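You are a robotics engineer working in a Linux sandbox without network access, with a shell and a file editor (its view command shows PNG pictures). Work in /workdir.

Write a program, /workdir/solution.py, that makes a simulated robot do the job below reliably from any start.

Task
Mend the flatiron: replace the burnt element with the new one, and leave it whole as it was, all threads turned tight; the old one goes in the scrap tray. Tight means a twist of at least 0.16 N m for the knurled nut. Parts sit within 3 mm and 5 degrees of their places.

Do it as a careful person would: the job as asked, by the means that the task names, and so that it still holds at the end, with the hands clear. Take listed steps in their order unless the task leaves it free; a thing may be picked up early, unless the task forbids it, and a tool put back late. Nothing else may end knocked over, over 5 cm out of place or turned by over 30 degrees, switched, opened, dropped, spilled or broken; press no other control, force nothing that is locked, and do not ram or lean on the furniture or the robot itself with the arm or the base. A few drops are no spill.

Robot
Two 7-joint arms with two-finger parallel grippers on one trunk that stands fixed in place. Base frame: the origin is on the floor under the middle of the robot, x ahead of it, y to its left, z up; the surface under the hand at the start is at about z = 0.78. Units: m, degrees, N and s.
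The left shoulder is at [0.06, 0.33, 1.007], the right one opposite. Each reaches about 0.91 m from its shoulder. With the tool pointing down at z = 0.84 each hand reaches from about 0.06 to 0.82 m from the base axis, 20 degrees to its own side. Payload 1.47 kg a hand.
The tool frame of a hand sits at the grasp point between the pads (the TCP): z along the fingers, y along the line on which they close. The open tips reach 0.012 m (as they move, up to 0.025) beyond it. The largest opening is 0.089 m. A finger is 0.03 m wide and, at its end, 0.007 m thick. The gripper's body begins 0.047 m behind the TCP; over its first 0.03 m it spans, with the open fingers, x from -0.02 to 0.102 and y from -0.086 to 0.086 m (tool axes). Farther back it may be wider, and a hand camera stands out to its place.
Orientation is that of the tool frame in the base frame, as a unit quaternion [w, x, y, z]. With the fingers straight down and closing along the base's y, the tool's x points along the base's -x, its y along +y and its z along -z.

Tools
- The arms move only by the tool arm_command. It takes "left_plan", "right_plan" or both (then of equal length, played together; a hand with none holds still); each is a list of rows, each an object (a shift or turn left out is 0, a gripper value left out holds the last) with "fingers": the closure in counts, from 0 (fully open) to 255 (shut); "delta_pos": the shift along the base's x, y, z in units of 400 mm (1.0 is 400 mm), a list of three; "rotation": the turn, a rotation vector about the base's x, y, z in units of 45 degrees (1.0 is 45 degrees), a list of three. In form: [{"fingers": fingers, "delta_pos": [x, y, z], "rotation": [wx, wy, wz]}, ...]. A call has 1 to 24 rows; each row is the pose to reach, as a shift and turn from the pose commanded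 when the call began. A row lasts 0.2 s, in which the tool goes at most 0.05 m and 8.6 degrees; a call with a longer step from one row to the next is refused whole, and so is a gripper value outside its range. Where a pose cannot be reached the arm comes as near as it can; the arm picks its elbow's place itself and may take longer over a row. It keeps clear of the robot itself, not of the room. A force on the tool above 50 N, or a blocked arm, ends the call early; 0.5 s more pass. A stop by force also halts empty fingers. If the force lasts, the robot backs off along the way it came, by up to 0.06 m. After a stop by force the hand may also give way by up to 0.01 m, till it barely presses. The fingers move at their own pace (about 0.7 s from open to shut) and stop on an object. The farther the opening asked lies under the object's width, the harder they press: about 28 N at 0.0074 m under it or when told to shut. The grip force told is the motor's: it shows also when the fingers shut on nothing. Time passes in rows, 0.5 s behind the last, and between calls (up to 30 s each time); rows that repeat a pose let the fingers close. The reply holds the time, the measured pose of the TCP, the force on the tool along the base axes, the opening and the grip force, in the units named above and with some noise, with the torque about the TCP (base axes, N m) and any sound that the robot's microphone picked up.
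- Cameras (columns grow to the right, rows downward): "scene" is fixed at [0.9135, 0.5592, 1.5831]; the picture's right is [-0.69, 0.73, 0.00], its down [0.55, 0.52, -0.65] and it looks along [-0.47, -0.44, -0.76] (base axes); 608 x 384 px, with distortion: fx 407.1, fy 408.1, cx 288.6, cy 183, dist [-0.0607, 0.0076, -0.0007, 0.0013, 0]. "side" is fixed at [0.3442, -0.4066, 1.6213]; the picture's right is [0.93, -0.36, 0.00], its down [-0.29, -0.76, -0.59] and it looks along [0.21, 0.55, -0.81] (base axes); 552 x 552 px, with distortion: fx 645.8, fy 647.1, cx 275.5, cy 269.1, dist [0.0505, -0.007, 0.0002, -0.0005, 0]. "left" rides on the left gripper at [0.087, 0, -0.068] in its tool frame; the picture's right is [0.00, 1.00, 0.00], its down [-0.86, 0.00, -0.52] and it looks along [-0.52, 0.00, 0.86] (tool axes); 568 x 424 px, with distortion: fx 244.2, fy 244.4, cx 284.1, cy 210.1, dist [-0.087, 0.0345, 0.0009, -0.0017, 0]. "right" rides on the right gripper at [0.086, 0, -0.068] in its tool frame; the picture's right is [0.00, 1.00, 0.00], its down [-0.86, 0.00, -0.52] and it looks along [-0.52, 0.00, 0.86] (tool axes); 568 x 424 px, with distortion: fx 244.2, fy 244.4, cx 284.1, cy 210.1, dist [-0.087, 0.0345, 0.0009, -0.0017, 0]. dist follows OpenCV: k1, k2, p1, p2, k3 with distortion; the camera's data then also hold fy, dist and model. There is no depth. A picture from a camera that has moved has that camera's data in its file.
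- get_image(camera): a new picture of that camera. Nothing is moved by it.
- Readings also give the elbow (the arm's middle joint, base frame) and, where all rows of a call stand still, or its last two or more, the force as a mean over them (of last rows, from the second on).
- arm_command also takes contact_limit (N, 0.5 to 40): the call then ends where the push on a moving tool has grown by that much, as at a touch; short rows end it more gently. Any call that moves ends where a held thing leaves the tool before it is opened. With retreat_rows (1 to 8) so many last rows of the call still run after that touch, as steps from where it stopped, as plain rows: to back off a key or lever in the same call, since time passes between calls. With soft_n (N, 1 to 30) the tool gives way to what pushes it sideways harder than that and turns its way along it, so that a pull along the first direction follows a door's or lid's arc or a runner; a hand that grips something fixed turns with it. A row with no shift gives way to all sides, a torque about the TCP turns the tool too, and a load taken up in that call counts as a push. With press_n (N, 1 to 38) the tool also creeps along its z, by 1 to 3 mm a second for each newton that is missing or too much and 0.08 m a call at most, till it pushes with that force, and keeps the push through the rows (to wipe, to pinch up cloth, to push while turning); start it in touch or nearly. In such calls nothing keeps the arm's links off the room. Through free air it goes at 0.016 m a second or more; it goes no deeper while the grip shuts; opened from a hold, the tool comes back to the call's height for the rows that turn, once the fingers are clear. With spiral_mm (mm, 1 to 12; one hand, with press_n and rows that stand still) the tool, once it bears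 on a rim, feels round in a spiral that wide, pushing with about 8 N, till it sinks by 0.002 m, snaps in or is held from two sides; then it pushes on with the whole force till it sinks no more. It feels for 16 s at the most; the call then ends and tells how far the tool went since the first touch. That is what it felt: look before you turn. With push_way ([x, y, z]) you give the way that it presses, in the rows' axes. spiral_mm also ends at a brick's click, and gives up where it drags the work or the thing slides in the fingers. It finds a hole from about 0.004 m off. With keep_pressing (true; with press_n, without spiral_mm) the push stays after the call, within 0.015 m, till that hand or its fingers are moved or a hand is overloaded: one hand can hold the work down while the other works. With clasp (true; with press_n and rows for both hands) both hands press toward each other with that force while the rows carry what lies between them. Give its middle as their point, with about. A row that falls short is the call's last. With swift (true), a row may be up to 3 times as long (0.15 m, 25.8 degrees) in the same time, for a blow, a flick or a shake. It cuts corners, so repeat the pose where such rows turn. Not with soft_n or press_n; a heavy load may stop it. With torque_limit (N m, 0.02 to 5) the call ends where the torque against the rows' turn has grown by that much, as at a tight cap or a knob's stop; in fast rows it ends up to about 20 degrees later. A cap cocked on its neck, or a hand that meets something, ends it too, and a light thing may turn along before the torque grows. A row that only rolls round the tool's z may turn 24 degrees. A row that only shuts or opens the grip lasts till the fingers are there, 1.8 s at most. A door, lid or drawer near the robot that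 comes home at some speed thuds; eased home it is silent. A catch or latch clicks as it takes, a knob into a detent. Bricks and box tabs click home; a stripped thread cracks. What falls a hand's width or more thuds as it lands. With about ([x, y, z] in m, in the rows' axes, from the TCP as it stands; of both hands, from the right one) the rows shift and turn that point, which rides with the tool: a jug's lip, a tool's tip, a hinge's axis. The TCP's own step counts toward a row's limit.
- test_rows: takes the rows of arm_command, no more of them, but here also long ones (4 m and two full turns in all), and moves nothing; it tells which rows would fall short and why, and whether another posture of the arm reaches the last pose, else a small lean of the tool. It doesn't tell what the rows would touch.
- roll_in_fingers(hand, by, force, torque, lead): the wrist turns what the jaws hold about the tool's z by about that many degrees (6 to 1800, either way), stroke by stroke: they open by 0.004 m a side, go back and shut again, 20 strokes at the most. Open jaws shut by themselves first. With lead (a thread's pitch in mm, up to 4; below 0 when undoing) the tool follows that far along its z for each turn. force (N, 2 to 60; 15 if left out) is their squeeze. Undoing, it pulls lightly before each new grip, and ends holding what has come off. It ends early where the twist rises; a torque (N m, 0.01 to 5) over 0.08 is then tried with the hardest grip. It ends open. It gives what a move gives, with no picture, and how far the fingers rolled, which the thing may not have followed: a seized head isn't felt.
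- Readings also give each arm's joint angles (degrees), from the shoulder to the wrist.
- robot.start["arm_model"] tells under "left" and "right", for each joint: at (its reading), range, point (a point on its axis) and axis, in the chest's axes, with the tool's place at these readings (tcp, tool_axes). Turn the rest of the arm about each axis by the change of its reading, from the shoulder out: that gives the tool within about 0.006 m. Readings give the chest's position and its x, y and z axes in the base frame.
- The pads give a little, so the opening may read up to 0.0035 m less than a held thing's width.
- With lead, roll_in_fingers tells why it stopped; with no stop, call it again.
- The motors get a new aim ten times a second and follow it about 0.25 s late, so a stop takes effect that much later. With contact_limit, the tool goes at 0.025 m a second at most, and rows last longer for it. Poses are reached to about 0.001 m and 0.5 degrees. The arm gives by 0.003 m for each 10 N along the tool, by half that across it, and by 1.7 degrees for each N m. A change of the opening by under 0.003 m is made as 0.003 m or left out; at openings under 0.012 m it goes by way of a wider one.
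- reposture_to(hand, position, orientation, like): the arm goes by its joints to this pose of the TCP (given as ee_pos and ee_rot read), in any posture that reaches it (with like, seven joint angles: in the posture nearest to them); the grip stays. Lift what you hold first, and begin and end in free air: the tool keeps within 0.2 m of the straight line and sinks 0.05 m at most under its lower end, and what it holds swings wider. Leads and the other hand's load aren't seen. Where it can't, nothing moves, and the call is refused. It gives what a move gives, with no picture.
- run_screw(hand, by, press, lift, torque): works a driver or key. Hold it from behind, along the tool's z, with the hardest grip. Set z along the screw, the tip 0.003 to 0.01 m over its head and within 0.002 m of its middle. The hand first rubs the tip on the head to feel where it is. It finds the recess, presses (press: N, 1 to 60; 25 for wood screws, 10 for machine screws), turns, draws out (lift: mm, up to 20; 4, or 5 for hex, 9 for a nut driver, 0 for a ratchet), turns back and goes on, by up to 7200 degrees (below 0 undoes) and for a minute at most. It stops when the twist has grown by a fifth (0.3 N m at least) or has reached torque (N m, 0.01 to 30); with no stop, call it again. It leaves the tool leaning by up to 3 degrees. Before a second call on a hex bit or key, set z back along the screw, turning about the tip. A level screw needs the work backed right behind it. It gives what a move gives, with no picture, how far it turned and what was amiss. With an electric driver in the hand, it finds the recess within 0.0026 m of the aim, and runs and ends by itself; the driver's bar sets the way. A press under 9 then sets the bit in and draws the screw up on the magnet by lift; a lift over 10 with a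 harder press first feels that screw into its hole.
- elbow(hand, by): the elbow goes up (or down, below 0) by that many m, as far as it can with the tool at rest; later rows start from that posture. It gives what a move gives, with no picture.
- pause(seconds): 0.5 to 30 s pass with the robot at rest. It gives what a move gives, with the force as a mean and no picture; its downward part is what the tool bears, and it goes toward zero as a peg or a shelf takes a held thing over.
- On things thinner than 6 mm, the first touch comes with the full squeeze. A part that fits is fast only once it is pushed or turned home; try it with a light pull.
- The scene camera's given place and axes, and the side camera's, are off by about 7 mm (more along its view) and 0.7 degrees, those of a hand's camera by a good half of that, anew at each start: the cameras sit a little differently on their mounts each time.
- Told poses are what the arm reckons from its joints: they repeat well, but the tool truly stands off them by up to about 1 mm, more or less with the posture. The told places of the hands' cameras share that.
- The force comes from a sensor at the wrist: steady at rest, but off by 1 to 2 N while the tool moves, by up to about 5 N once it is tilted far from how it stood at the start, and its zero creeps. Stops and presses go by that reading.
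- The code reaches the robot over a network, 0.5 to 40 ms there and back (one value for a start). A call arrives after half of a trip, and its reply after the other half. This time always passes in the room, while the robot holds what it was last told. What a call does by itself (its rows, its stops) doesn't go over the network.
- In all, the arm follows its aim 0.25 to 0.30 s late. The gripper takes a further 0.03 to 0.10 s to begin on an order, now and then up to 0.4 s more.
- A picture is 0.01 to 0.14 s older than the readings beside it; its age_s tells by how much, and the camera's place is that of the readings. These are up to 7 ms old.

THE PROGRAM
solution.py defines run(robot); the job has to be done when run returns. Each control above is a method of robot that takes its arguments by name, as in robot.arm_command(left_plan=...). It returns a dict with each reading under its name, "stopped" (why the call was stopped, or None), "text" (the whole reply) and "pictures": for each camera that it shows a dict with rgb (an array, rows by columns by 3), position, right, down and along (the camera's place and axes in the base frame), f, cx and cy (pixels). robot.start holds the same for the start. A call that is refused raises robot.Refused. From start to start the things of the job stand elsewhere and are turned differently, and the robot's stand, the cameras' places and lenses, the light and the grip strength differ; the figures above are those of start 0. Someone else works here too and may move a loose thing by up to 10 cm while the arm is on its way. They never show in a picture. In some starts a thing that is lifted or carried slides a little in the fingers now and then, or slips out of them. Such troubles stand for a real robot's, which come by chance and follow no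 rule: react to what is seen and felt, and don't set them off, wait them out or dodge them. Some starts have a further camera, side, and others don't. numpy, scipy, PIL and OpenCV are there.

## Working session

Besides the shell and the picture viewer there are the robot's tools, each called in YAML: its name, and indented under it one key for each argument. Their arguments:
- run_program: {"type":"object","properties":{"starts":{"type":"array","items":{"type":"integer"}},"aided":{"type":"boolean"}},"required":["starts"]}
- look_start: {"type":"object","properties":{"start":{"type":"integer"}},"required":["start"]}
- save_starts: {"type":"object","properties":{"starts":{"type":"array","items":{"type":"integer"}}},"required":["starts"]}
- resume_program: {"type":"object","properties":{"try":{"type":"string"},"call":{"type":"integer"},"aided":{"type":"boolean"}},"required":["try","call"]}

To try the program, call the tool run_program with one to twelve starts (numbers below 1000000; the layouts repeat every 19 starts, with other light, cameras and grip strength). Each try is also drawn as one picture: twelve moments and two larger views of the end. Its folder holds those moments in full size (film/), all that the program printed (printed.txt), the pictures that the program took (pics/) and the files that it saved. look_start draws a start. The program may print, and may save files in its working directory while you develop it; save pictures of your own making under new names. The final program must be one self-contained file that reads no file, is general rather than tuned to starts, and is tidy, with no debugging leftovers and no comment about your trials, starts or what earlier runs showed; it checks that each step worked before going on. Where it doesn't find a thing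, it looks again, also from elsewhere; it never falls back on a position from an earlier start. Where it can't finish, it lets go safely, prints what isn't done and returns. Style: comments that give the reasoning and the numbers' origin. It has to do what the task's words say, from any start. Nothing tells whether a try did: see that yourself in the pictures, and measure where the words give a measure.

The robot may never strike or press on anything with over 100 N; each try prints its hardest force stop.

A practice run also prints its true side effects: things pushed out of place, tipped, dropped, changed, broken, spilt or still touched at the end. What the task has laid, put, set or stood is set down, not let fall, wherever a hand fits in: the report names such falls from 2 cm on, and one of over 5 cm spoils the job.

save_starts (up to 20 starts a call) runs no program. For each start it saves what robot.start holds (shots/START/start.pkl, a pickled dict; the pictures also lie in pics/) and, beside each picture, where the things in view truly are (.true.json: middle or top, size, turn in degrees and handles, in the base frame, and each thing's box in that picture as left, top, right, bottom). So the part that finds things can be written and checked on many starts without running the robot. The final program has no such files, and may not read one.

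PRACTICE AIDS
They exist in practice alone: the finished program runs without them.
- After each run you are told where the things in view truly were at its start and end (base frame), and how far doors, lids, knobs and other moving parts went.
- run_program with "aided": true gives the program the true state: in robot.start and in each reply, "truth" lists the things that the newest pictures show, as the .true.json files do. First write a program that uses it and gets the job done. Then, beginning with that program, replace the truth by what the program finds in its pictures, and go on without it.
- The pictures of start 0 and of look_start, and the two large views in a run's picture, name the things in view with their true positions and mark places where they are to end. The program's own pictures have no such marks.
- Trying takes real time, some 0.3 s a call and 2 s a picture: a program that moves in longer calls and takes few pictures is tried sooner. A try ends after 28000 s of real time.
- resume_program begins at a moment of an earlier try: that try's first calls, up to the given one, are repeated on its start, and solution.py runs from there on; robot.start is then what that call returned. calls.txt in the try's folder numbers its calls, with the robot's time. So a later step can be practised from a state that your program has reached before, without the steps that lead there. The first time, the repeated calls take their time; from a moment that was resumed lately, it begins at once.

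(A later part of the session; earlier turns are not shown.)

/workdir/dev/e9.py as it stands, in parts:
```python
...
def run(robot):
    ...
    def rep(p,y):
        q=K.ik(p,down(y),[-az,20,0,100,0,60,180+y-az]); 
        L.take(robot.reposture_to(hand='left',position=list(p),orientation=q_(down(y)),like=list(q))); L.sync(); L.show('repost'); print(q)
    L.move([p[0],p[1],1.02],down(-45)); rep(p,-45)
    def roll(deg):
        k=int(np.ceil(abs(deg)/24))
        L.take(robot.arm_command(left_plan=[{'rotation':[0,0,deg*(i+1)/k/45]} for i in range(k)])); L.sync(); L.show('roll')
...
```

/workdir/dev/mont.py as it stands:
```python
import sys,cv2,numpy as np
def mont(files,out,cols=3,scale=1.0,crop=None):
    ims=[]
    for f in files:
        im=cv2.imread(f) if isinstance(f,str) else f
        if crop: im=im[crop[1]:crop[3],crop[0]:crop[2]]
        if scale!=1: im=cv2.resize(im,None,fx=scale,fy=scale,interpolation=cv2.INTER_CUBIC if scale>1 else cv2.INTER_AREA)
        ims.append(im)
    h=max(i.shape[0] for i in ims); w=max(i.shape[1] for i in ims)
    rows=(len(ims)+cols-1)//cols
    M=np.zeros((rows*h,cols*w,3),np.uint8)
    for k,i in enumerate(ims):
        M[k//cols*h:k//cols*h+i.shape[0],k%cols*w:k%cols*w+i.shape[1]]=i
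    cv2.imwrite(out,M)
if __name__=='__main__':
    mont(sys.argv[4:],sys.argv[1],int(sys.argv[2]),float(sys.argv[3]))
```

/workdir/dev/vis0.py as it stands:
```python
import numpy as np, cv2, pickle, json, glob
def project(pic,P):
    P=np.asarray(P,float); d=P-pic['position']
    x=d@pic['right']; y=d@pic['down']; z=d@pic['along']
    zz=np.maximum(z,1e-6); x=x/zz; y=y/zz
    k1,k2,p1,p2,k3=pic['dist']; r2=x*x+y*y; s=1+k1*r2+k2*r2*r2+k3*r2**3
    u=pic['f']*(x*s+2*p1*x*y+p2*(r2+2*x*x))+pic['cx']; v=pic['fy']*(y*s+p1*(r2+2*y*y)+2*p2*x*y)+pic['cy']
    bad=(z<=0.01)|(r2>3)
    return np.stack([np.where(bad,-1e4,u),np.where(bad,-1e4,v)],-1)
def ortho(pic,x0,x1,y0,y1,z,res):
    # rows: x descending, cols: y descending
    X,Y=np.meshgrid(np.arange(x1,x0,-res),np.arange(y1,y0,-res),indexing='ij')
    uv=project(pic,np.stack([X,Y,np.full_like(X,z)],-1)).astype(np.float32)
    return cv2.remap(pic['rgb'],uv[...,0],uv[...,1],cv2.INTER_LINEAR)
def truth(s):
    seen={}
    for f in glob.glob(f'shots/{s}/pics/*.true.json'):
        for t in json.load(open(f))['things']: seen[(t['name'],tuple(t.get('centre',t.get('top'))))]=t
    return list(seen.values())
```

View /workdir/v/m1.png

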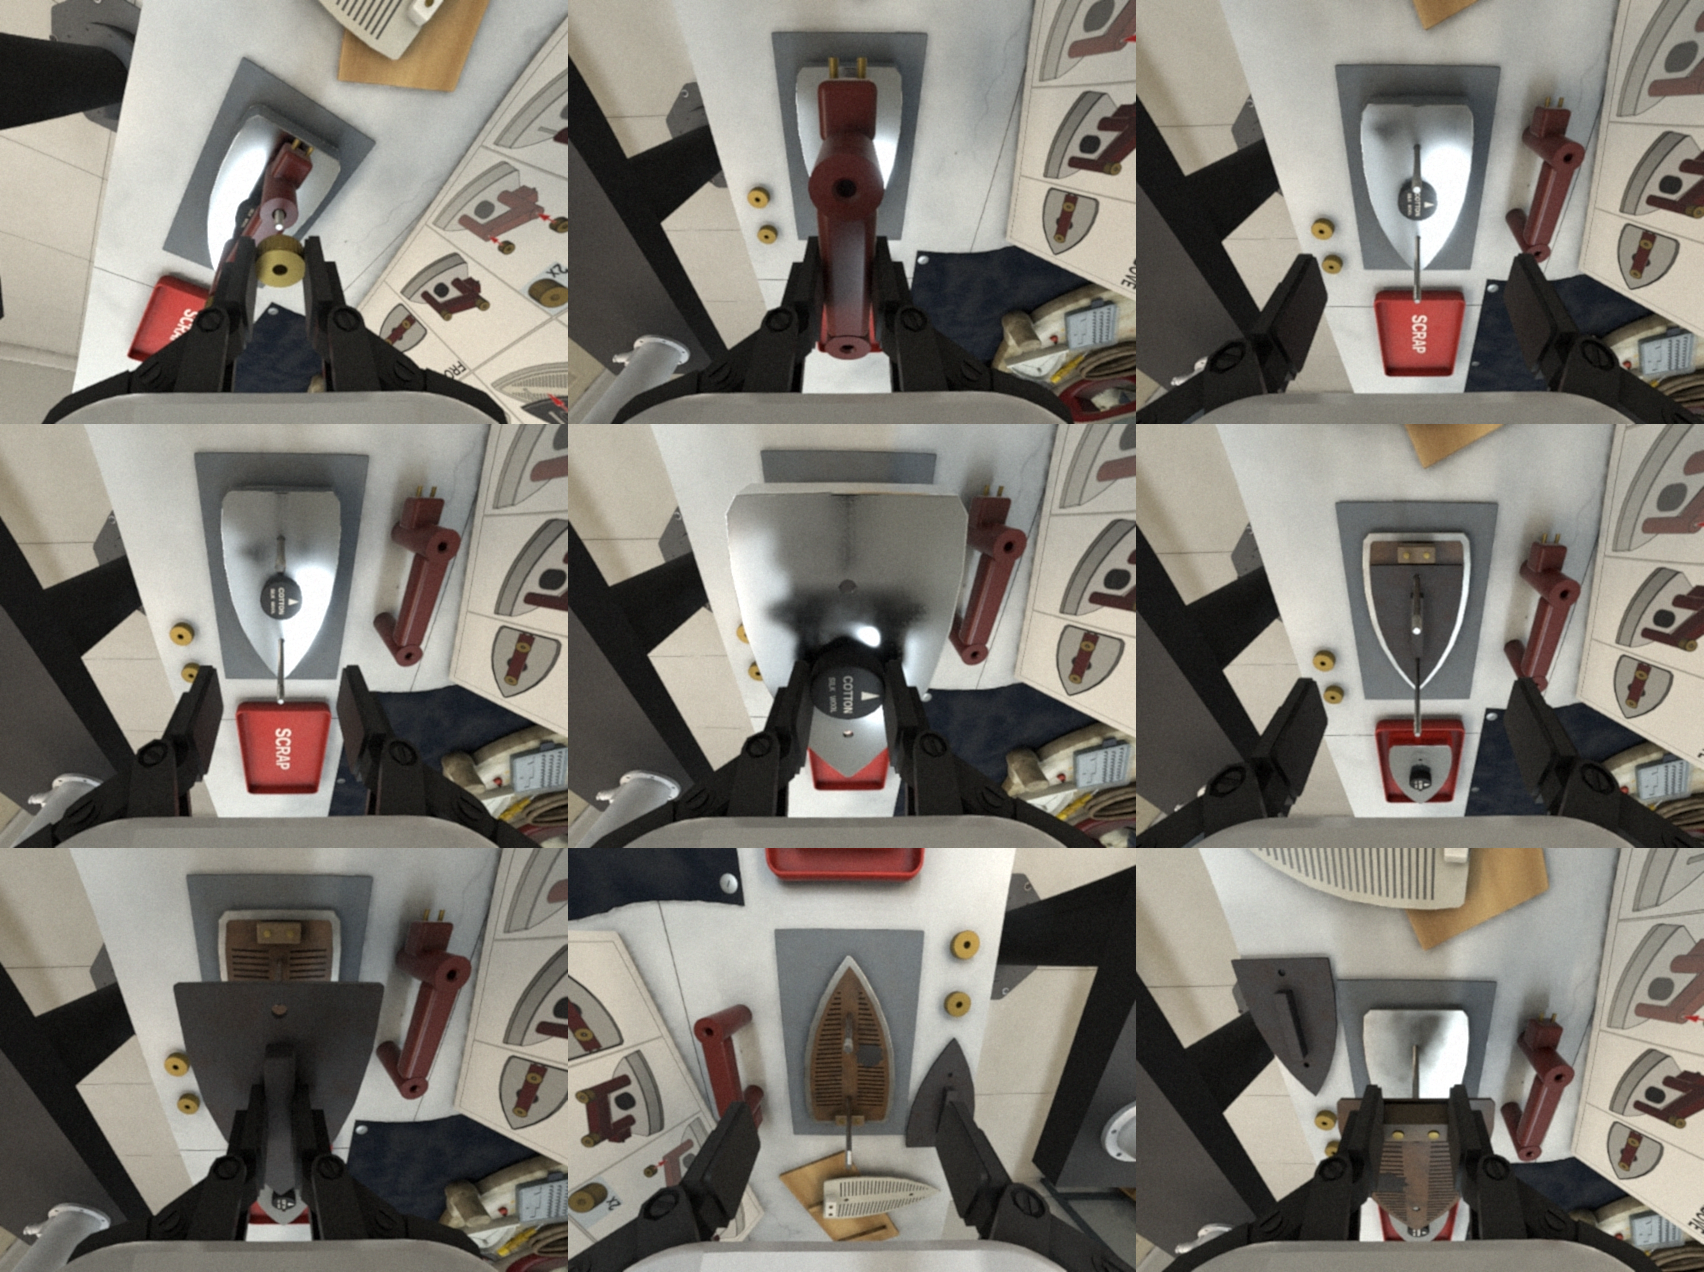

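```bash
cd /workdir; python3 - <<'E'
import sys; sys.path.insert(0,'dev')
from vis0 import *
import collections
D=collections.defaultdict(set)
for s in range(19):
    for t in truth(s):
        D[t['name']].add((tuple(t['size']),tuple(t.get('foot_top_z',[])) if t['name']!='new element' else ()))
for k,v in D.items(): print(k,v)
for s in range(19):
    T={t['name']:t for t in truth(s)}
    print(s,*[(n[:6],T[n]['centre'][:2],T[n]['yaw'],T[n]['tilt']) for n in ['flatiron base','grey silicone mat','scrap tray','element rest','new element']])
E
python3 dev/mont.py v/m1.png 2 1.5 runs/002_start0/{s06,s07,s08,s09}.png
```

```text
flatiron base {((0.199, 0.108, 0.118), (0.784, 0.902))}
new element {((0.183, 0.094, 0.016), ())}
chrome hood {((0.198, 0.107, 0.04), (0.792, 0.832))}
red flatiron handle {((0.145, 0.026, 0.07), (0.818, 0.888))}
knurled nut {((0.026, 0.025, 0.012), (0.888, 0.9))}
scrap {((0.229, 0.129), ())}
element rest {((0.21, 0.11, 0.016), (0.78, 0.796))}
scrap tray {((0.235, 0.135, 0.022), (0.78, 0.802))}
grey silicone mat {((0.25, 0.15, 0.004), (0.78, 0.784))}
0 ('flatir', [0.539, 0.17], -91.0, 0) ('grey s', [0.539, 0.17], -91.0, 0) ('scrap ', [0.537, -0.113], -91.0, 0) ('elemen', [0.553, 0.438], -65.0, 0) ('new el', [0.489, 0.404], 176.0, 8)Traceback (most recent call last):
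  File "<stdin>", line 11, in <module>
KeyError: 'grey silicone mat'
```

View /workdir/v/m1.png

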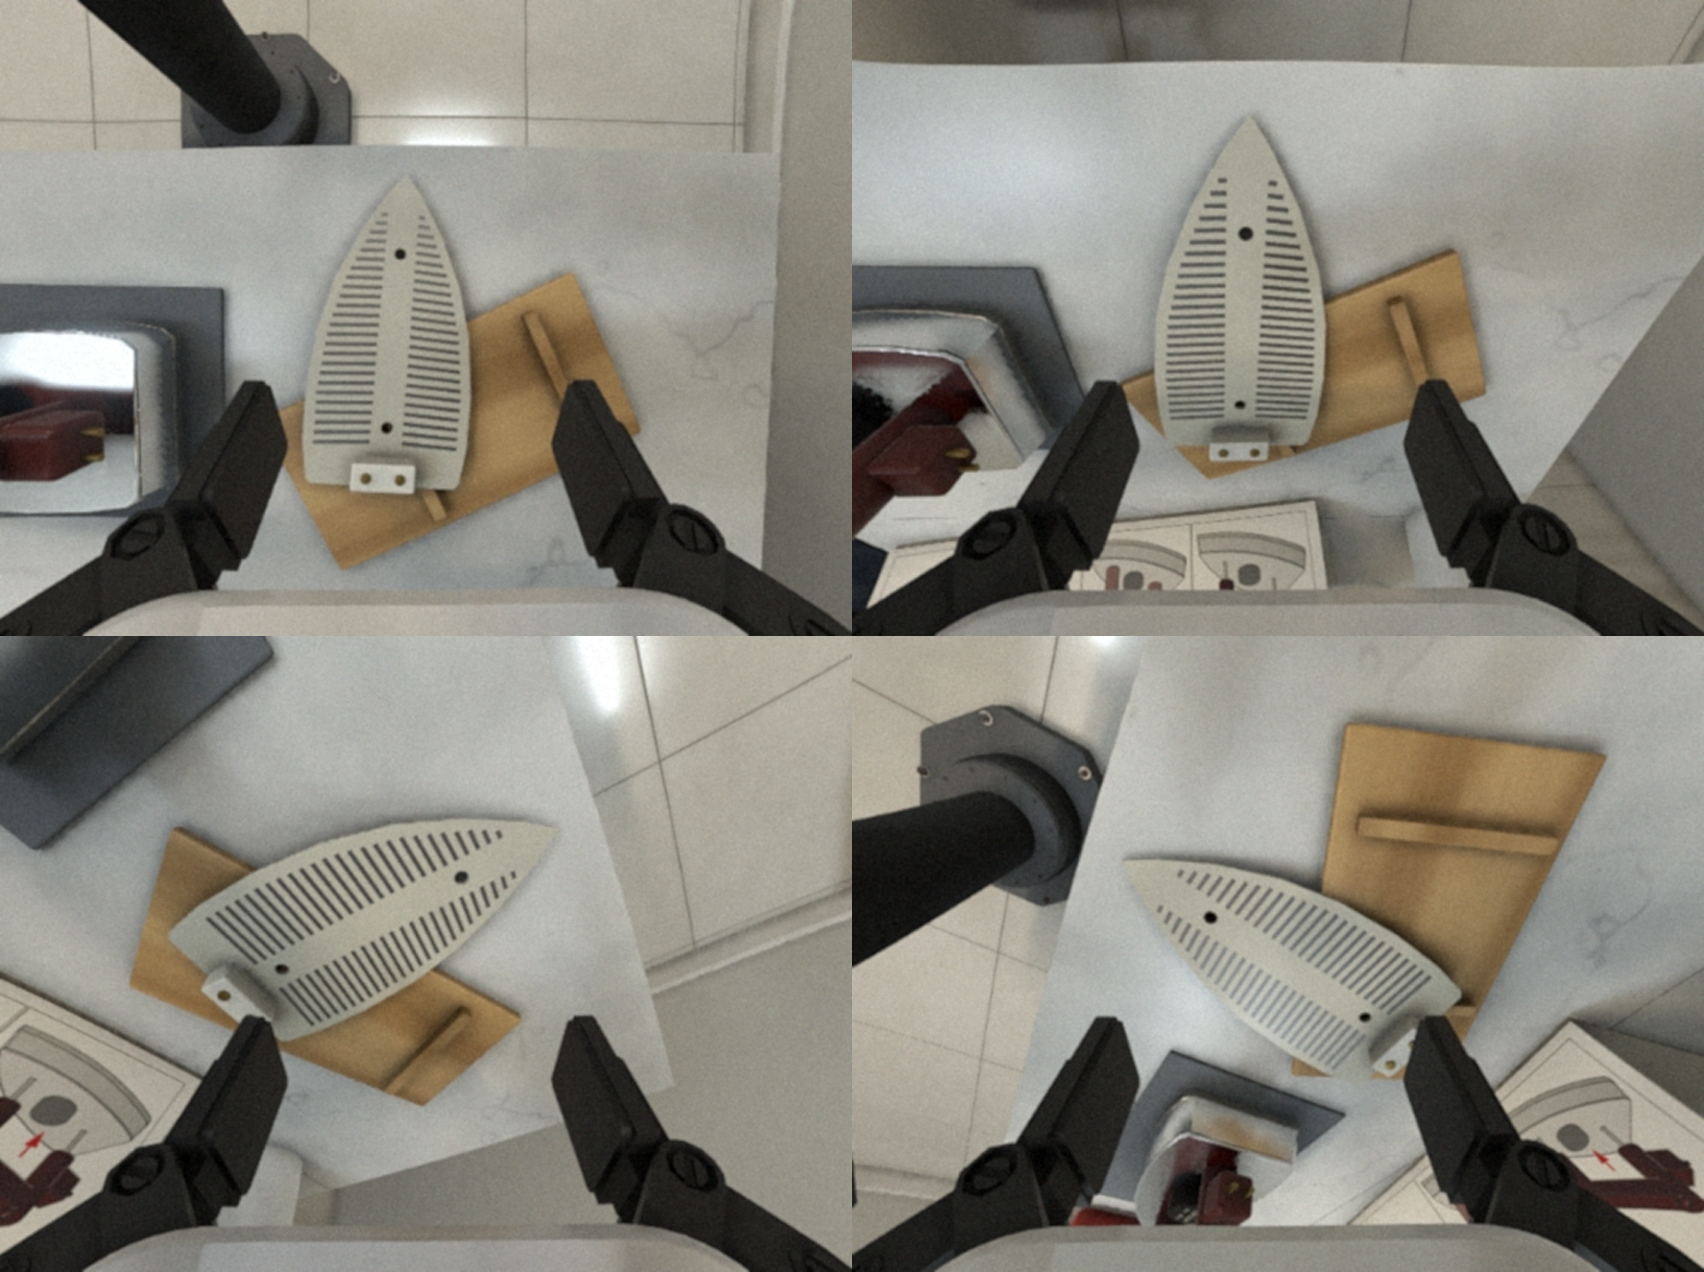

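```bash
mkdir -p /workdir/src; cd /workdir; cat > src/a_geom.py <<'E'
"""Mend the flatiron: strip it down, swap the element and build it up again.

The left hand does the work and its camera does the measuring. Every part has a small
edge model, which is fitted to the pictures before each grip, and again in the hand
before the part goes over the studs. Lengths are in m and angles in degrees; a pose is
a 4 x 4 matrix.
"""
import cv2
import numpy as np
from scipy.spatial import ConvexHull
from scipy.spatial.transform import Rotation

MM = 0.001
X, Y, Z = np.eye(3)


# ---------------------------------------------------------------- poses

def shift(*offset):
    T = np.eye(4)
    T[:3, 3] = np.ravel(offset)
    return T


def turn(rotvec):
    T = np.eye(4)
    T[:3, :3] = cv2.Rodrigues(np.radians(np.asarray(rotvec, float)))[0]
    return T


def flat(x, y, z, yaw):
    return shift(x, y, z) @ turn(yaw * Z)


def inv(T):
    return np.linalg.inv(T)


def carry(T, points):
    return np.asarray(points) @ T[:3, :3].T + T[:3, 3]


def norm(v):
    return np.linalg.norm(v, axis=-1)


def unit(v):
    return v / np.maximum(norm(v), 1e-12)[..., None]


def wrap(angle):
    return (angle + 180) % 360 - 180


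def yaw_of(T):
    return np.degrees(np.arctan2(T[1, 0] - T[0, 1], T[0, 0] + T[1, 1]))


def tilt_of(T):
    return np.degrees(np.arccos(np.clip(T[2, 2], -1, 1)))


def step_between(A, B):
    """The shift and the turn (base axes, about A's origin) that take pose A to pose B."""
    spin = Rotation.from_matrix(B[:3, :3] @ A[:3, :3].T).as_rotvec(degrees=True)
    return B[:3, 3] - A[:3, 3], spin


def stepped(T, offset, spin=(0, 0, 0)):
    """T shifted and turned along the base's axes, about its own origin."""
    return shift(T[:3, 3] + offset) @ turn(spin) @ shift(-T[:3, 3]) @ T

E
cat > src/b_shape.py <<'E'

# ---------------------------------------------------------------- edge models

EDGE, DARK, BRIGHT, LINE = range(4)  # any step; darker or brighter inside; a thin dark line


def box(x0, x1, y0, y1):
    return np.array([[x0, y0], [x1, y0], [x1, y1], [x0, y1]], float)


def disc(x, y, radius, corners=24):
    a = np.linspace(0, 2 * np.pi, corners, endpoint=False)
    return np.c_[x + radius * np.cos(a), y + radius * np.sin(a)]


def level(outline, z):
    return np.c_[outline, np.full(len(outline), z)]


def prism(outline, z0, z1, top=None):
    return np.r_[level(outline, z0), level(outline if top is None else top, z1)]


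def planes_of(points):
    return np.unique(ConvexHull(points).equations.round(7), axis=0)


def hidden_by(solids, points, eye):
    """Which points have one of these convex solids (lists of planes) between them and the eye."""
    rays = eye - points
    starts = points + 0.4 * MM * unit(rays)
    hidden = np.zeros(len(points), bool)
    for planes in solids:
        outside = starts @ planes[:, :3].T + planes[:, 3]
        slope = rays @ planes[:, :3].T
        t = -outside / np.where(np.abs(slope) < 1e-12, 1e-12, slope)
        enters = np.where(slope < 0, t, 0).max(axis=1, initial=0)
        leaves = np.where(slope >= 0, t, 1).min(axis=1, initial=1)
        hidden |= enters < leaves
    return hidden


class Shape:
    """Convex solids and surface marks, given in mm, kept as points along their edges."""

    def __init__(self, name, spacing=4.0):
        self.name, self.spacing = name, spacing
        self.solids, self.corners = [], np.zeros((0, 3))
        self.samples = np.zeros((0, 18))
        self.patches = []

    def _edge(self, a, b, faces, outward, crease, kind, weight):
        length = norm(b - a)
        count = max(1, round(length / self.spacing))
        at = a + np.outer((np.arange(count) + 0.5) / count, b - a)
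        rest = np.r_[(b - a) / length, faces[0], faces[1], outward, crease, kind,
                     weight * length / count / self.spacing]
        self.samples = np.r_[self.samples, np.c_[at * MM, np.tile(rest, (count, 1))]]

    def solid(self, points, kind=EDGE, weight=1.0, creases=0.0):
        """Its outline shows as `kind`; edges between two faces in view count by `creases`."""
        hull = ConvexHull(points)
        normals = hull.equations[:, :3]
        for i, neighbours in enumerate(hull.neighbors):
            for j in neighbours[neighbours > i]:
                bend = normals[i] @ normals[j]
                if weight and bend < 0.9999:
                    a, b = points[np.intersect1d(hull.simplices[i], hull.simplices[j])]
                    self._edge(a, b, normals[[i, j]], unit(normals[i] + normals[j]),
                               creases * (bend < 0.75), kind, weight)
        self.solids.append(planes_of(points * MM))
        self.corners = np.r_[self.corners, points[hull.vertices] * MM]
        return self

    def mark(self, path, z, kind=EDGE, weight=1.0, closed=True):
        """A figure on a face that looks up; closed ones run anticlockwise."""
        points = level(path, z)
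        for a, b in list(zip(points, np.roll(points, -1, axis=0)))[:None if closed else -1]:
            self._edge(a, b, (Z, Z), np.cross(unit(b - a), Z), -1, kind, weight)
        return self

    def colour(self, tint, points, z):
        self.patches += [(tint, p * MM) for p in level(np.array(points, float), z)]
        return self

    def facing(self, eye):
        """Points, tangents, outward directions, kinds and weights of the edges seen from eye."""
        s = self.samples
        to_eye = unit(eye - s[:, :3])
        first, second = ((s[:, k:k + 3] * to_eye).sum(axis=1) > 0 for k in (6, 9))
        inner = first & second
        weight = s[:, 17] * np.where(inner, np.abs(s[:, 15]), first | second)
        kind = np.where(inner & (s[:, 15] > 0), EDGE, s[:, 16]).astype(int)
        keep = weight > 0
        keep[keep] = ~hidden_by(self.solids, s[keep, :3], eye)
        return s[keep, :3], s[keep, 3:6], s[keep, 12:15], kind[keep], weight[keep]

E
cat > src/d_vision.py <<'E'

# ---------------------------------------------------------------- pictures

def finger_solids(opening):
    """The fingers and the gripper's body in the tool frame, a little oversize."""
    half = opening / 2 / MM
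    tip = 26 - 13 * np.clip((half - 20) / 24, 0, 1) ** 2  # the tips draw back as they open
    solids = [prism(box(-22, 22, -75, 75), -90, -46)]
    for side in (np.array([1, 1, 1]), np.array([1, -1, 1])):
        pad = prism(box(-15, 15, half - 0.5, half + 17), tip - 40, tip,
                    box(-13, 13, half - 0.5, half + 9))
        link = prism(box(-22, 22, 0, 75), -70, tip - 35, box(-19, 19, half - 1, half + 25))
        solids += [pad * side, link * side]
    return [planes_of(points * MM) for points in solids]


class Lens:
    """How a camera truly sits on its mount: a pose in the told camera's frame."""

    def __init__(self):
        self.error = np.eye(4)


class View:
    """One picture, with the pose and opening of the hand that took it."""

    def __init__(self, picture, lens, hand=None, opening=0.0):
        self.image = picture["rgb"].astype(np.float32)
        self.focal = np.array([picture["f"], picture["fy"]])
        self.centre = np.array([picture["cx"], picture["cy"]])
        self.dist = picture["dist"]
        self.told = shift(picture["position"])
        axes = np.array([picture[k] for k in ("right", "down", "along")]).T
        self.told[:3, :3] = Rotation.from_matrix(axes).as_matrix()
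        self.lens, self.hand = lens, hand
        self.fingers = [] if hand is None else finger_solids(opening)
        self.slack = np.eye(4)  # this posture's own error, found along with a fit

    @property
    def pose(self):
        return self.told @ self.lens.error @ self.slack

    def project(self, points):
        p = carry(inv(self.pose), points)
        x, y = (p[..., k] / np.maximum(p[..., 2], 1e-3) for k in (0, 1))
        k1, k2, p1, p2, k3 = self.dist
        r2 = np.minimum(x * x + y * y, 3)  # the lens model folds back beyond the picture
        radial = 1 + r2 * (k1 + r2 * (k2 + r2 * k3))
        u = x * radial + 2 * p1 * x * y + p2 * (r2 + 2 * x * x)
        v = y * radial + 2 * p2 * x * y + p1 * (r2 + 2 * y * y)
        return np.stack([u, v], -1) * self.focal + self.centre

    def shows(self, points):
        """Which points lie inside the picture and not behind the fingers."""
        pixels = self.project(points)
        seen = ((pixels > 3) & (pixels < np.array(self.image.shape[1::-1]) - 4)).all(axis=-1)
        if self.fingers:
            back = inv(self.hand)
            seen[seen] = ~hidden_by(self.fingers, carry(back, points[seen]),
                                    carry(back, self.pose[:3, 3]))
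        return seen

    def read(self, pixels):
        return cv2.remap(self.image, pixels.astype(np.float32), None, cv2.INTER_LINEAR,
                         borderMode=cv2.BORDER_REPLICATE)


class Thing:
    """A shape at a pose. `doubt` is how far a fit may move it: mm along, then degrees about
    its own axes (one standard deviation)."""

    def __init__(self, shape, pose, doubt=(0, 0, 0, 0, 0, 0)):
        self.shape, self.pose, self.doubt = shape, pose, doubt
        self.score = self.seen = 0.0

    def edges(self, view, others=()):
        eye = view.pose[:3, 3]
        points, along, outward, kind, weight = self.shape.facing(carry(inv(self.pose), eye))
        points = carry(self.pose, points)
        keep = view.shows(points)
        for other in others:
            if other is not self:
                back = inv(other.pose)
                keep[keep] = ~hidden_by(other.shape.solids, carry(back, points[keep]),
                                        carry(back, eye))
        R = self.pose[:3, :3]
        return points[keep], along[keep] @ R.T, outward[keep] @ R.T, kind[keep], weight[keep]


def match_edges(view, points, along, outward, kind, reach):
    """For each model point, the nearest clear edge across it, within about `reach` (m).

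    Returns its offset and the search width in pixels, its clearness (0 to 1), and the
    offset's change per m that the point moves."""
    pixels = view.project(points)
    slopes = np.stack([view.project(points + 1e-5 * axis) - pixels for axis in (X, Y, Z)], -1) / 1e-5
    tangent = unit(np.einsum("nij,nj->ni", slopes, along))
    normal = tangent[:, ::-1] * [1, -1]
    normal *= np.where(np.einsum("ni,nij,nj->n", normal, slopes, outward) < 0, -1, 1)[:, None]
    gain = np.einsum("ni,nij->nj", normal, slopes)
    width = np.clip(reach * norm(gain), 1.0, 10)
    steps = np.arange(-2 * np.ceil(width.max()) - 2, 2 * np.ceil(width.max()) + 2.1, 0.5)
    across = pixels[:, None] + steps[:, None] * normal[:, None]
    profile = sum(view.read(across + k * tangent[:, None]) for k in (-1, 0, 1)) / 3
    before, here, after = profile[:, :-4], profile[:, 2:-2], profile[:, 4:]
    rise = after - before
    response = np.choose(kind[:, None], [norm(rise) / np.sqrt(3), rise.mean(-1), -rise.mean(-1),
                                         (after + before - 2 * here).mean(-1)])
    left, mid, right = response[:, :-2], response[:, 1:-1], response[:, 2:]
    offset = steps[3:-3] + 0.25 * (left - right) / np.minimum(left - 2 * mid + right, -1e-3)
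    # A step of 12 % of the brightness, plus the grain, counts half.
    contrast = np.maximum(mid, 0) / (0.12 * here[:, 1:-1].mean(-1) + 5)
    clear = np.where((mid >= left) & (mid > right), contrast ** 2 / (1 + contrast ** 2), 0)
    best = np.arange(len(points)), (clear * np.exp(-0.5 * (offset / width[:, None]) ** 2)).argmax(1)
    return offset[best], width, clear[best], gain


def fit(things, views, reach=4 * MM, others=(), lens_doubt=(0, 0, 0, 0, 0, 0), rounds=8):
    """Move the things (and, given lens_doubt, the camera on its mount) till the edges agree.

    Gauss-Newton on the offsets across the edges. Each thing gets a score from 0 to 1, the
    share of its edges in view that the pictures bear out, and the count of those in view."""
    arm_doubt = (0.4, 0.4, 0.3, 0.05, 0.05, 0.05) if len(views) > 1 else (0,) * 6
    doubt = np.array([t.doubt for t in things] + [arm_doubt] * len(views) + [lens_doubt], float)
    scale = (doubt * [MM, MM, MM, *np.radians([1, 1, 1])]).ravel()
    moved = np.zeros(len(scale))  # in standard deviations
    for width in np.geomspace(reach, 0.4 * MM, rounds - 2).tolist() + [0.4 * MM] * 2:
        normal, pull = np.eye(len(scale)), -moved
        for i, thing in enumerate(things):
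            agreed = thing.seen = 0.0
            for j, view in enumerate(views):
                points, along, outward, kind, weight = thing.edges(view, [*things, *others])
                if len(points) == 0:
                    continue
                offset, window, clear, gain = match_edges(view, points, along, outward, kind, width)
                rows = np.zeros((len(points), len(scale)))
                for k, frame, sign in ((i, thing.pose, 1), (len(things) + j, view.pose, -1),
                                       (len(doubt) - 1, view.pose, -1)):
                    lever = np.cross(points - frame[:3, 3], gain)
                    rows[:, 6 * k:6 * k + 6] = sign * np.c_[gain @ frame[:3, :3], lever @ frame[:3, :3]]
                rows *= scale
                trust = weight * clear / (1 + (offset / (0.7 * window)) ** 2) ** 2 / window ** 2
                normal += rows.T @ (rows * trust[:, None])
                pull = pull + rows.T @ (offset * trust)
                agreed += (weight * clear * np.exp(-0.5 * offset ** 2)).sum()
                thing.seen += weight.sum()
            thing.score = agreed / max(thing.seen, 1e-9)
        step = np.linalg.solve(normal, pull)
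        moved += step
        changes = [shift(s[:3]) @ turn(np.degrees(s[3:])) for s in (step * scale).reshape(-1, 6)]
        for thing, change in zip(things, changes):
            thing.pose = thing.pose @ change
        for view, change in zip(views, changes[len(things):]):
            view.slack = view.slack @ change
        views[0].lens.error = views[0].lens.error @ changes[-1]
    for view in views:
        view.slack = np.eye(4)
    return things[0]

E
cat > dev/dv.py <<'E'
import pickle,glob,json,time,sys,os
sys.path.insert(0,'/workdir/dev')
for _f in sorted(glob.glob('/workdir/src/[a-e]_*.py')): exec(compile(open(_f).read(),_f,'exec'))
from mont import mont
np.set_printoptions(suppress=True,precision=3,linewidth=200)
def load(f,lens):
    d=pickle.load(open(f if f.endswith('.pkl') else f+'.pkl','rb'))
    H=np.eye(4); H[:3,:3]=d['R']; H[:3,3]=d['pos']
    v=View(d['pic'],lens,H,d['opening']); v.truth=d.get('truth'); v.name=f; v.opening=d['opening']
    if isinstance(v.truth,dict): v.truth=v.truth['things']
    return v
def tr(v,name):
    T=v.truth if hasattr(v,'truth') else v
    return [t for t in T if t['name']==name]
def ps(T):
    e=Rotation.from_matrix(T[:3,:3]).as_euler('ZYX',degrees=True)
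    return '(%.2f %.2f %.2f | %.2f %.2f %.2f)'%(*(T[:3,3]*1000),*e)
def draw(v,things,sc=3,others=(),crop=True,pad=20):
    im=cv2.resize(v.image.astype(np.uint8)[...,::-1].copy(),None,fx=sc,fy=sc,interpolation=cv2.INTER_CUBIC); allp=[]
    for t in things:
        p,a,o,k,w=t.edges(v,[*things,*others])
        if not len(p): continue
        off,wd,cl,g=match_edges(v,p,a,o,k,0.4*MM); uv=v.project(p); allp.append(uv)
        for u,d,c in zip(uv,off,cl):
            col=(0,255,0) if abs(d)<0.5 and c>0.3 else (0,255,255) if abs(d)<1.2 and c>0.3 else (0,0,255)
            cv2.circle(im,tuple(np.round(((u+0.5)*sc-0.5)*16).astype(int)),18,col,-1,cv2.LINE_AA,4)
    if crop and allp:
        a=np.concatenate(allp); lo=np.maximum(a.min(0)-pad,0).astype(int)*sc; hi=(a.max(0)+pad).astype(int)*sc
        im=im[lo[1]:hi[1],lo[0]:hi[0]]
    return im
def ortho(v,T,x0,x1,y0,y1,z,res,grid=10):
    # part frame, mm. cols: x, rows: -y
    xs=np.arange(x0,x1,res); ys=np.arange(y1,y0,-res); Xg,Yg=np.meshgrid(xs,ys)
    P=carry(T,np.stack([Xg,Yg,np.full_like(Xg,z)],-1)*MM)
    im=cv2.remap(v.image,v.project(P).astype(np.float32),None,cv2.INTER_CUBIC).clip(0,255).astype(np.uint8)[...,::-1].copy()
    if grid:
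        for x in np.arange(np.ceil(x0/grid)*grid,x1,grid):
            for y in np.arange(np.ceil(y0/grid)*grid,y1,grid):
                cv2.circle(im,(int(round((x-x0)/res)),int(round((y1-y)/res))),3 if x%50==0 and y%50==0 else 1,(255,128,0),-1)
    return im
E
cat > dev/t1.py <<'E'
exec(open('/workdir/dev/dv.py').read())
MAT=Shape('mat',8).solid(prism(box(-125,125,-75,75),0,4),DARK)
NUT=Shape('nut',2).solid(prism(disc(0,0,12.5),0,12),creases=1)
lens=Lens()
V=[load('runs/002_start0/s%02d'%i,lens) for i in (0,1,2,3,4,5,10)]
mat=Thing(MAT,flat(.539,.17,.78,-91),(5,5,0,0,0,2))
nuts=[Thing(NUT,flat(.540,.23,.888,0),(2,2,0,0,0,0)),Thing(NUT,flat(.538,.13,.888,0),(2,2,0,0,0,0))]
t=time.time()
for r in (8,3):
    fit([mat]+nuts,V,r*MM,lens_doubt=(4,4,4,.5,.5,.5))
    print(time.time()-t,ps(lens.error),ps(mat.pose),mat.score,[(ps(n.pose),n.score) for n in nuts])
pickle.dump(lens.error,open('v/lens0.pkl','wb'))
mont([draw(v,[mat]+nuts,2) for v in V[:6]],'v/m1.png',3)
E
python3 dev/t1.py
```

```text
0.4641265869140625 (1.30 1.95 -3.69 | 0.09 0.57 -0.33) (540.28 169.48 780.00 | -91.21 0.00 0.00) 0.7647329786366497 [('(541.80 229.37 888.00 | 0.00 0.00 0.00)', np.float64(0.4977216084583516)), ('(539.70 128.49 888.00 | 0.00 0.00 0.00)', np.float64(0.6063104153848947))]
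0.9044346809387207 (1.47 2.41 -3.76 | 0.07 0.55 -0.28) (540.45 169.45 780.00 | -91.20 0.00 0.00) 0.7731147524147512 [('(542.04 229.04 888.00 | 0.00 0.00 0.00)', np.float64(0.49720986127097355)), ('(540.04 128.28 888.00 | 0.00 0.00 0.00)', np.float64(0.59683320172917))]
```

View /workdir/v/m1.png

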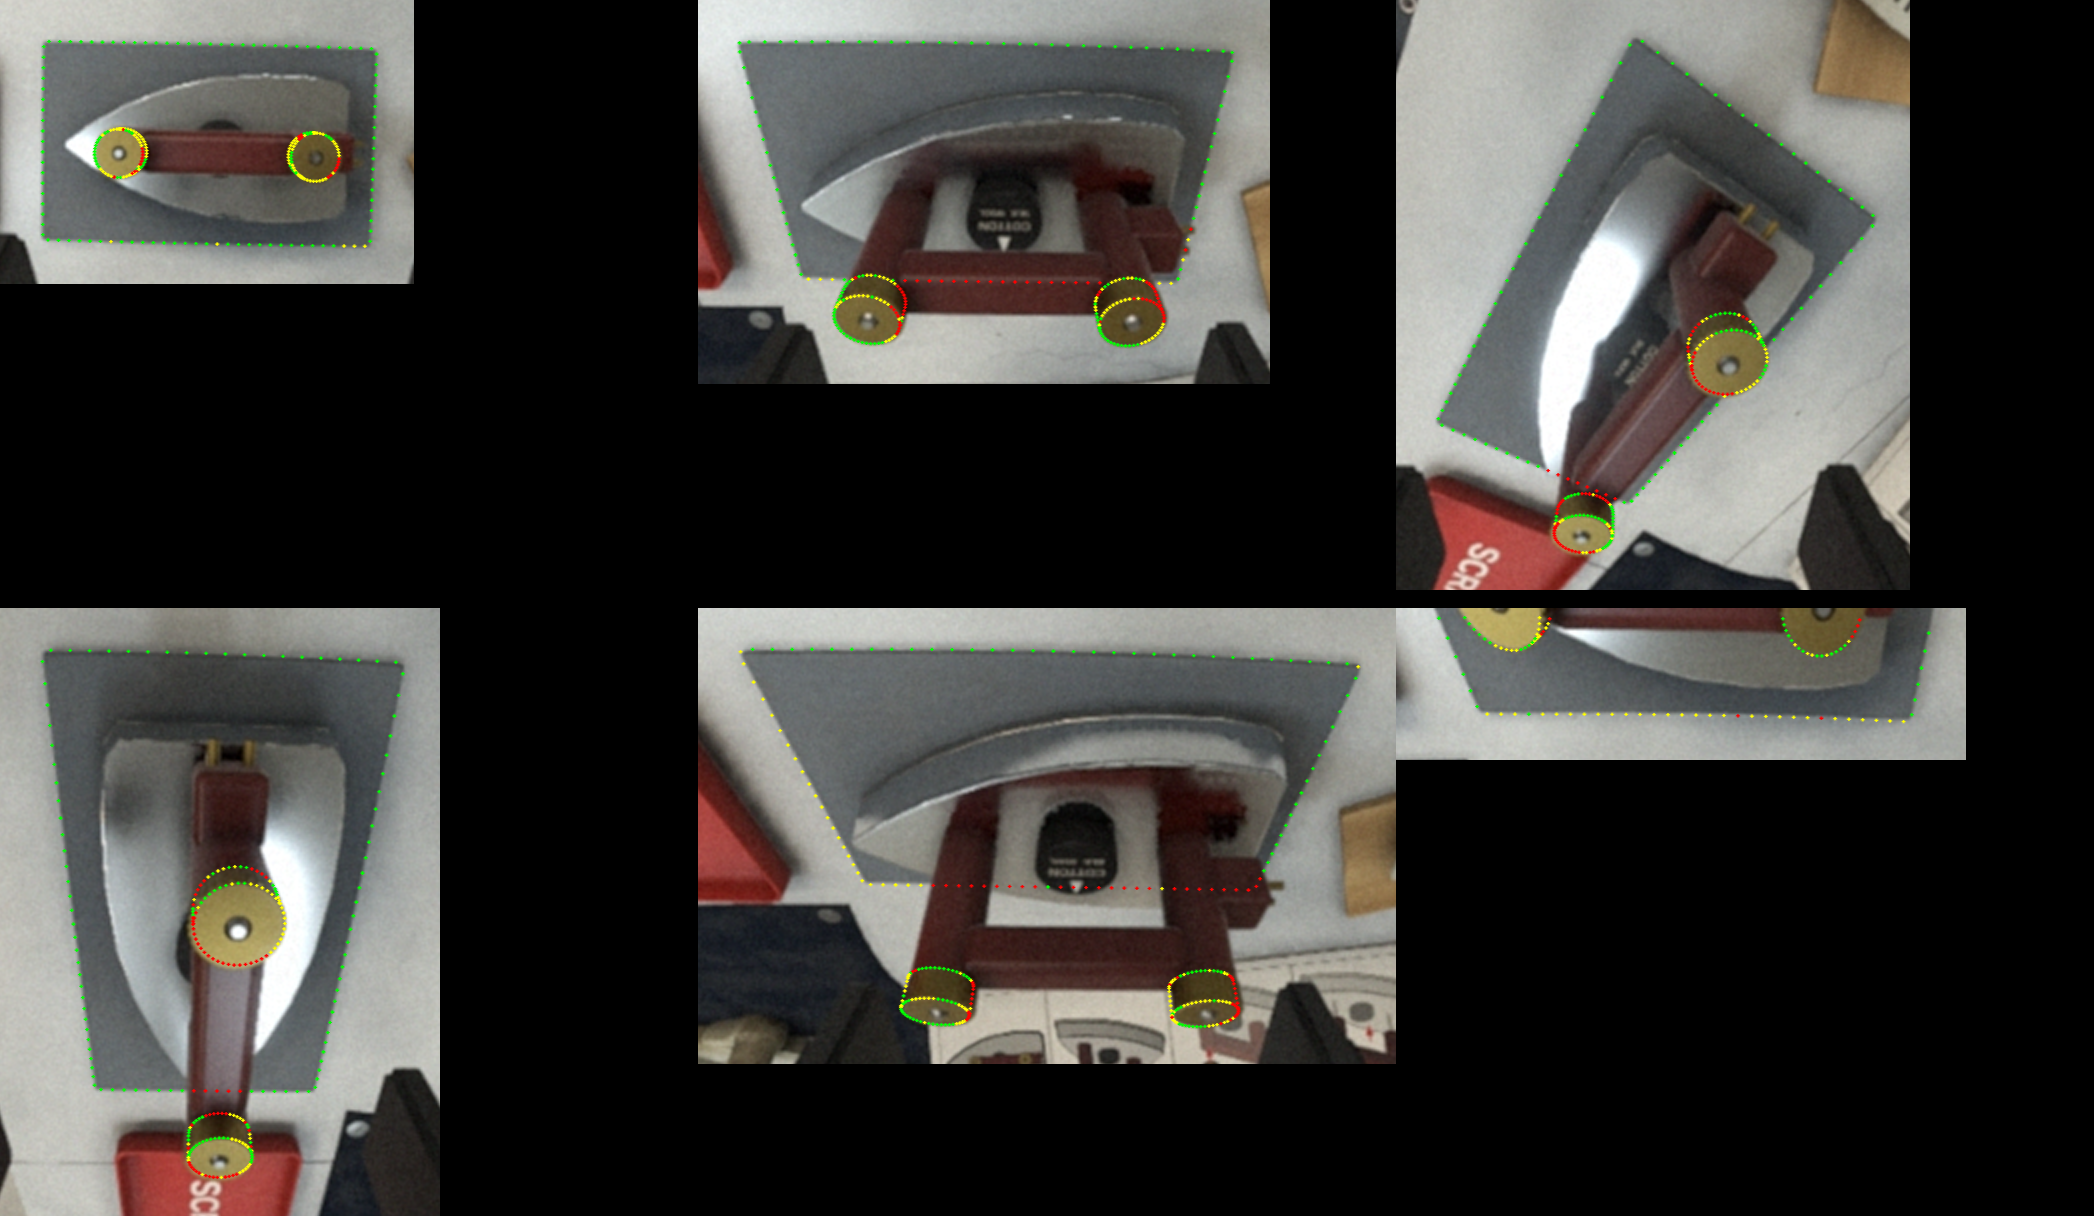

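```bash
cd /workdir; cat > dev/t2.py <<'E'
exec(open('/workdir/dev/dv.py').read())
MAT=Shape('mat',8).solid(prism(box(-125,125,-75,75),0,4),DARK)
NUT=Shape('nut',2).solid(prism(disc(0,0,13),0,12),creases=1)
lens=Lens()
V=[load('runs/002_start0/s%02d'%i,lens) for i in (0,1,2,3,4,5,10)]
V2=[load(f,lens) for f in sorted(glob.glob('runs/00[567]_start0/[bce]0?.pkl')) if '005_start0/c' not in f]
mat=Thing(MAT,flat(.539,.17,.78,-91),(5,5,1,0,0,2))
nuts=[Thing(NUT,flat(.540,.23,.888,0),(2,2,0,0,0,0)),Thing(NUT,flat(.538,.13,.888,0),(2,2,0,0,0,0))]
for r in (8,3):
    fit([mat]+nuts,V,r*MM,lens_doubt=(4,4,4,.5,.5,.5))
    print(ps(lens.error),ps(mat.pose),mat.score,[(ps(n.pose),n.score) for n in nuts])
for r in (3,3):
    fit([mat],V+V2,r*MM,lens_doubt=(4,4,4,.5,.5,.5))
    print(ps(lens.error),ps(mat.pose),mat.score)
pickle.dump(lens.error,open('v/lens0.pkl','wb'))
for v in V+V2:
    m=Thing(MAT,mat.pose,(2,2,2,0,0,1)); fit([m],[v],2*MM); print(v.name,ps(v.hand@turn(180*Y)),ps(inv(mat.pose)@m.pose),'%.2f'%m.score); v.mat=m.pose
B={v.name.split('/')[-1][:3]:v for v in V+V2}
def O(n,z): v=B[n]; return ortho(v,v.mat@shift(-.01,0,.004),-100,120,-62,62,z,0.25)
mont([O('s00',34),O('b00',34),O('c00',16),O('c01',16),O('e01',10.5),O('e04',10.5)],'v/m1.png',2)
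E
python3 dev/t2.py
```

```text
(0.99 1.40 -3.27 | 0.17 0.64 -0.38) (540.46 169.68 779.01 | -91.25 0.00 0.00) 0.7793177286183458 [('(541.32 229.31 888.00 | 0.00 0.00 0.00)', np.float64(0.6267568797023138)), ('(539.17 128.95 888.00 | 0.00 0.00 0.00)', np.float64(0.6922494042308289))]
(0.94 1.42 -3.24 | 0.16 0.65 -0.38) (540.55 169.66 778.96 | -91.24 0.00 0.00) 0.7795671394970645 [('(541.37 229.28 888.00 | 0.00 0.00 0.00)', np.float64(0.6256748329843408)), ('(539.24 128.93 888.00 | 0.00 0.00 0.00)', np.float64(0.6915336312460953))]
(1.19 1.51 -3.31 | 0.08 0.51 -0.33) (539.94 169.46 778.75 | -91.27 0.00 0.00) 0.7887178419874182
(1.23 1.50 -3.27 | 0.07 0.51 -0.33) (539.95 169.46 778.71 | -91.27 0.00 0.00) 0.7886409173232144
runs/002_start0/s00 (565.80 183.90 1043.50 | 0.16 28.85 0.16) (0.74 0.33 1.03 | -0.02 0.00 0.00) 0.86
runs/002_start0/s01 (500.40 184.30 966.50 | -0.12 -2.41 0.23) (0.62 0.35 -0.05 | 0.09 0.00 0.00) 0.63
runs/002_start0/s02 (513.50 207.70 966.30 | -59.84 -2.16 -0.08) (0.04 -0.40 0.54 | 0.03 0.00 0.00) 0.75
runs/002_start0/s03 (526.90 200.70 949.30 | -90.16 -2.27 -0.16) (-0.13 0.23 0.11 | 0.03 0.00 0.00) 0.81
runs/002_start0/s04 (476.10 183.60 937.40 | 0.15 -22.26 -0.15) (-0.12 0.73 -0.23 | 0.18 0.00 0.00) 0.64
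runs/002_start0/s05 (609.30 214.00 1057.30 | -0.15 -22.15 0.15) (0.56 -0.29 0.23 | 0.13 0.00 0.00) 0.86
runs/002_start0/s10 (543.20 280.40 1163.30 | -20.79 18.67 -3.57) (0.84 0.52 0.53 | -0.05 0.00 0.00) 0.89
runs/005_start0/b00.pkl (539.10 206.10 960.40 | -90.89 0.41 0.08) (-0.32 0.49 1.23 | -0.01 0.00 0.00) 0.84
runs/005_start0/b01.pkl (546.00 163.20 974.20 | -44.71 20.12 0.19) (0.33 0.70 1.60 | -0.05 0.00 0.00) 0.87
runs/005_start0/b02.pkl (555.50 170.10 974.00 | 179.77 10.33 -0.02) (0.36 0.38 0.91 | 0.06 0.00 0.00) 0.87
runs/006_start0/c00.pkl (538.90 217.30 957.60 | -91.13 0.08 0.08) (-0.80 -0.16 -0.33 | -0.00 0.00 0.00) 0.84
runs/006_start0/c01.pkl (538.10 148.40 962.30 | -91.03 25.24 -0.15) (0.25 -0.54 -0.48 | -0.06 0.00 0.00) 0.85
runs/006_start0/c02.pkl (523.90 185.50 962.50 | -44.82 10.27 0.23) (0.02 -0.57 -0.19 | -0.05 0.00 0.00) 0.85
runs/006_start0/c03.pkl (491.30 170.70 957.00 | 0.11 0.34 0.00) (-0.54 0.30 -0.61 | 0.03 0.00 0.00) 0.81
runs/006_start0/c04.pkl (430.50 169.70 923.10 | -0.25 -24.96 0.05) (-1.52 1.61 0.33 | 0.12 0.00 0.00) 0.82
runs/006_start0/c05.pkl (559.30 169.90 963.10 | 179.89 10.10 0.11) (0.42 -0.03 -0.70 | 0.03 0.00 0.00) 0.85
runs/007_start0/e00.pkl (539.60 217.80 957.60 | -90.81 0.00 0.16) (-0.47 -0.45 0.10 | -0.03 0.00 0.00) 0.79
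runs/007_start0/e01.pkl (538.50 149.60 963.20 | -90.69 24.91 0.26) (0.27 -0.31 -0.61 | -0.08 0.00 0.00) 0.79
runs/007_start0/e02.pkl (524.60 184.90 963.20 | -44.84 10.08 0.06) (-0.08 -0.53 -0.33 | -0.04 0.00 0.00) 0.79
runs/007_start0/e03.pkl (559.40 170.90 963.30 | 179.66 10.10 0.09) (0.19 -0.33 -0.63 | -0.09 0.00 0.00) 0.79
runs/007_start0/e04.pkl (538.20 150.40 963.10 | 89.11 9.74 0.09) (0.69 -0.57 -0.56 | -0.03 0.00 0.00) 0.78
```

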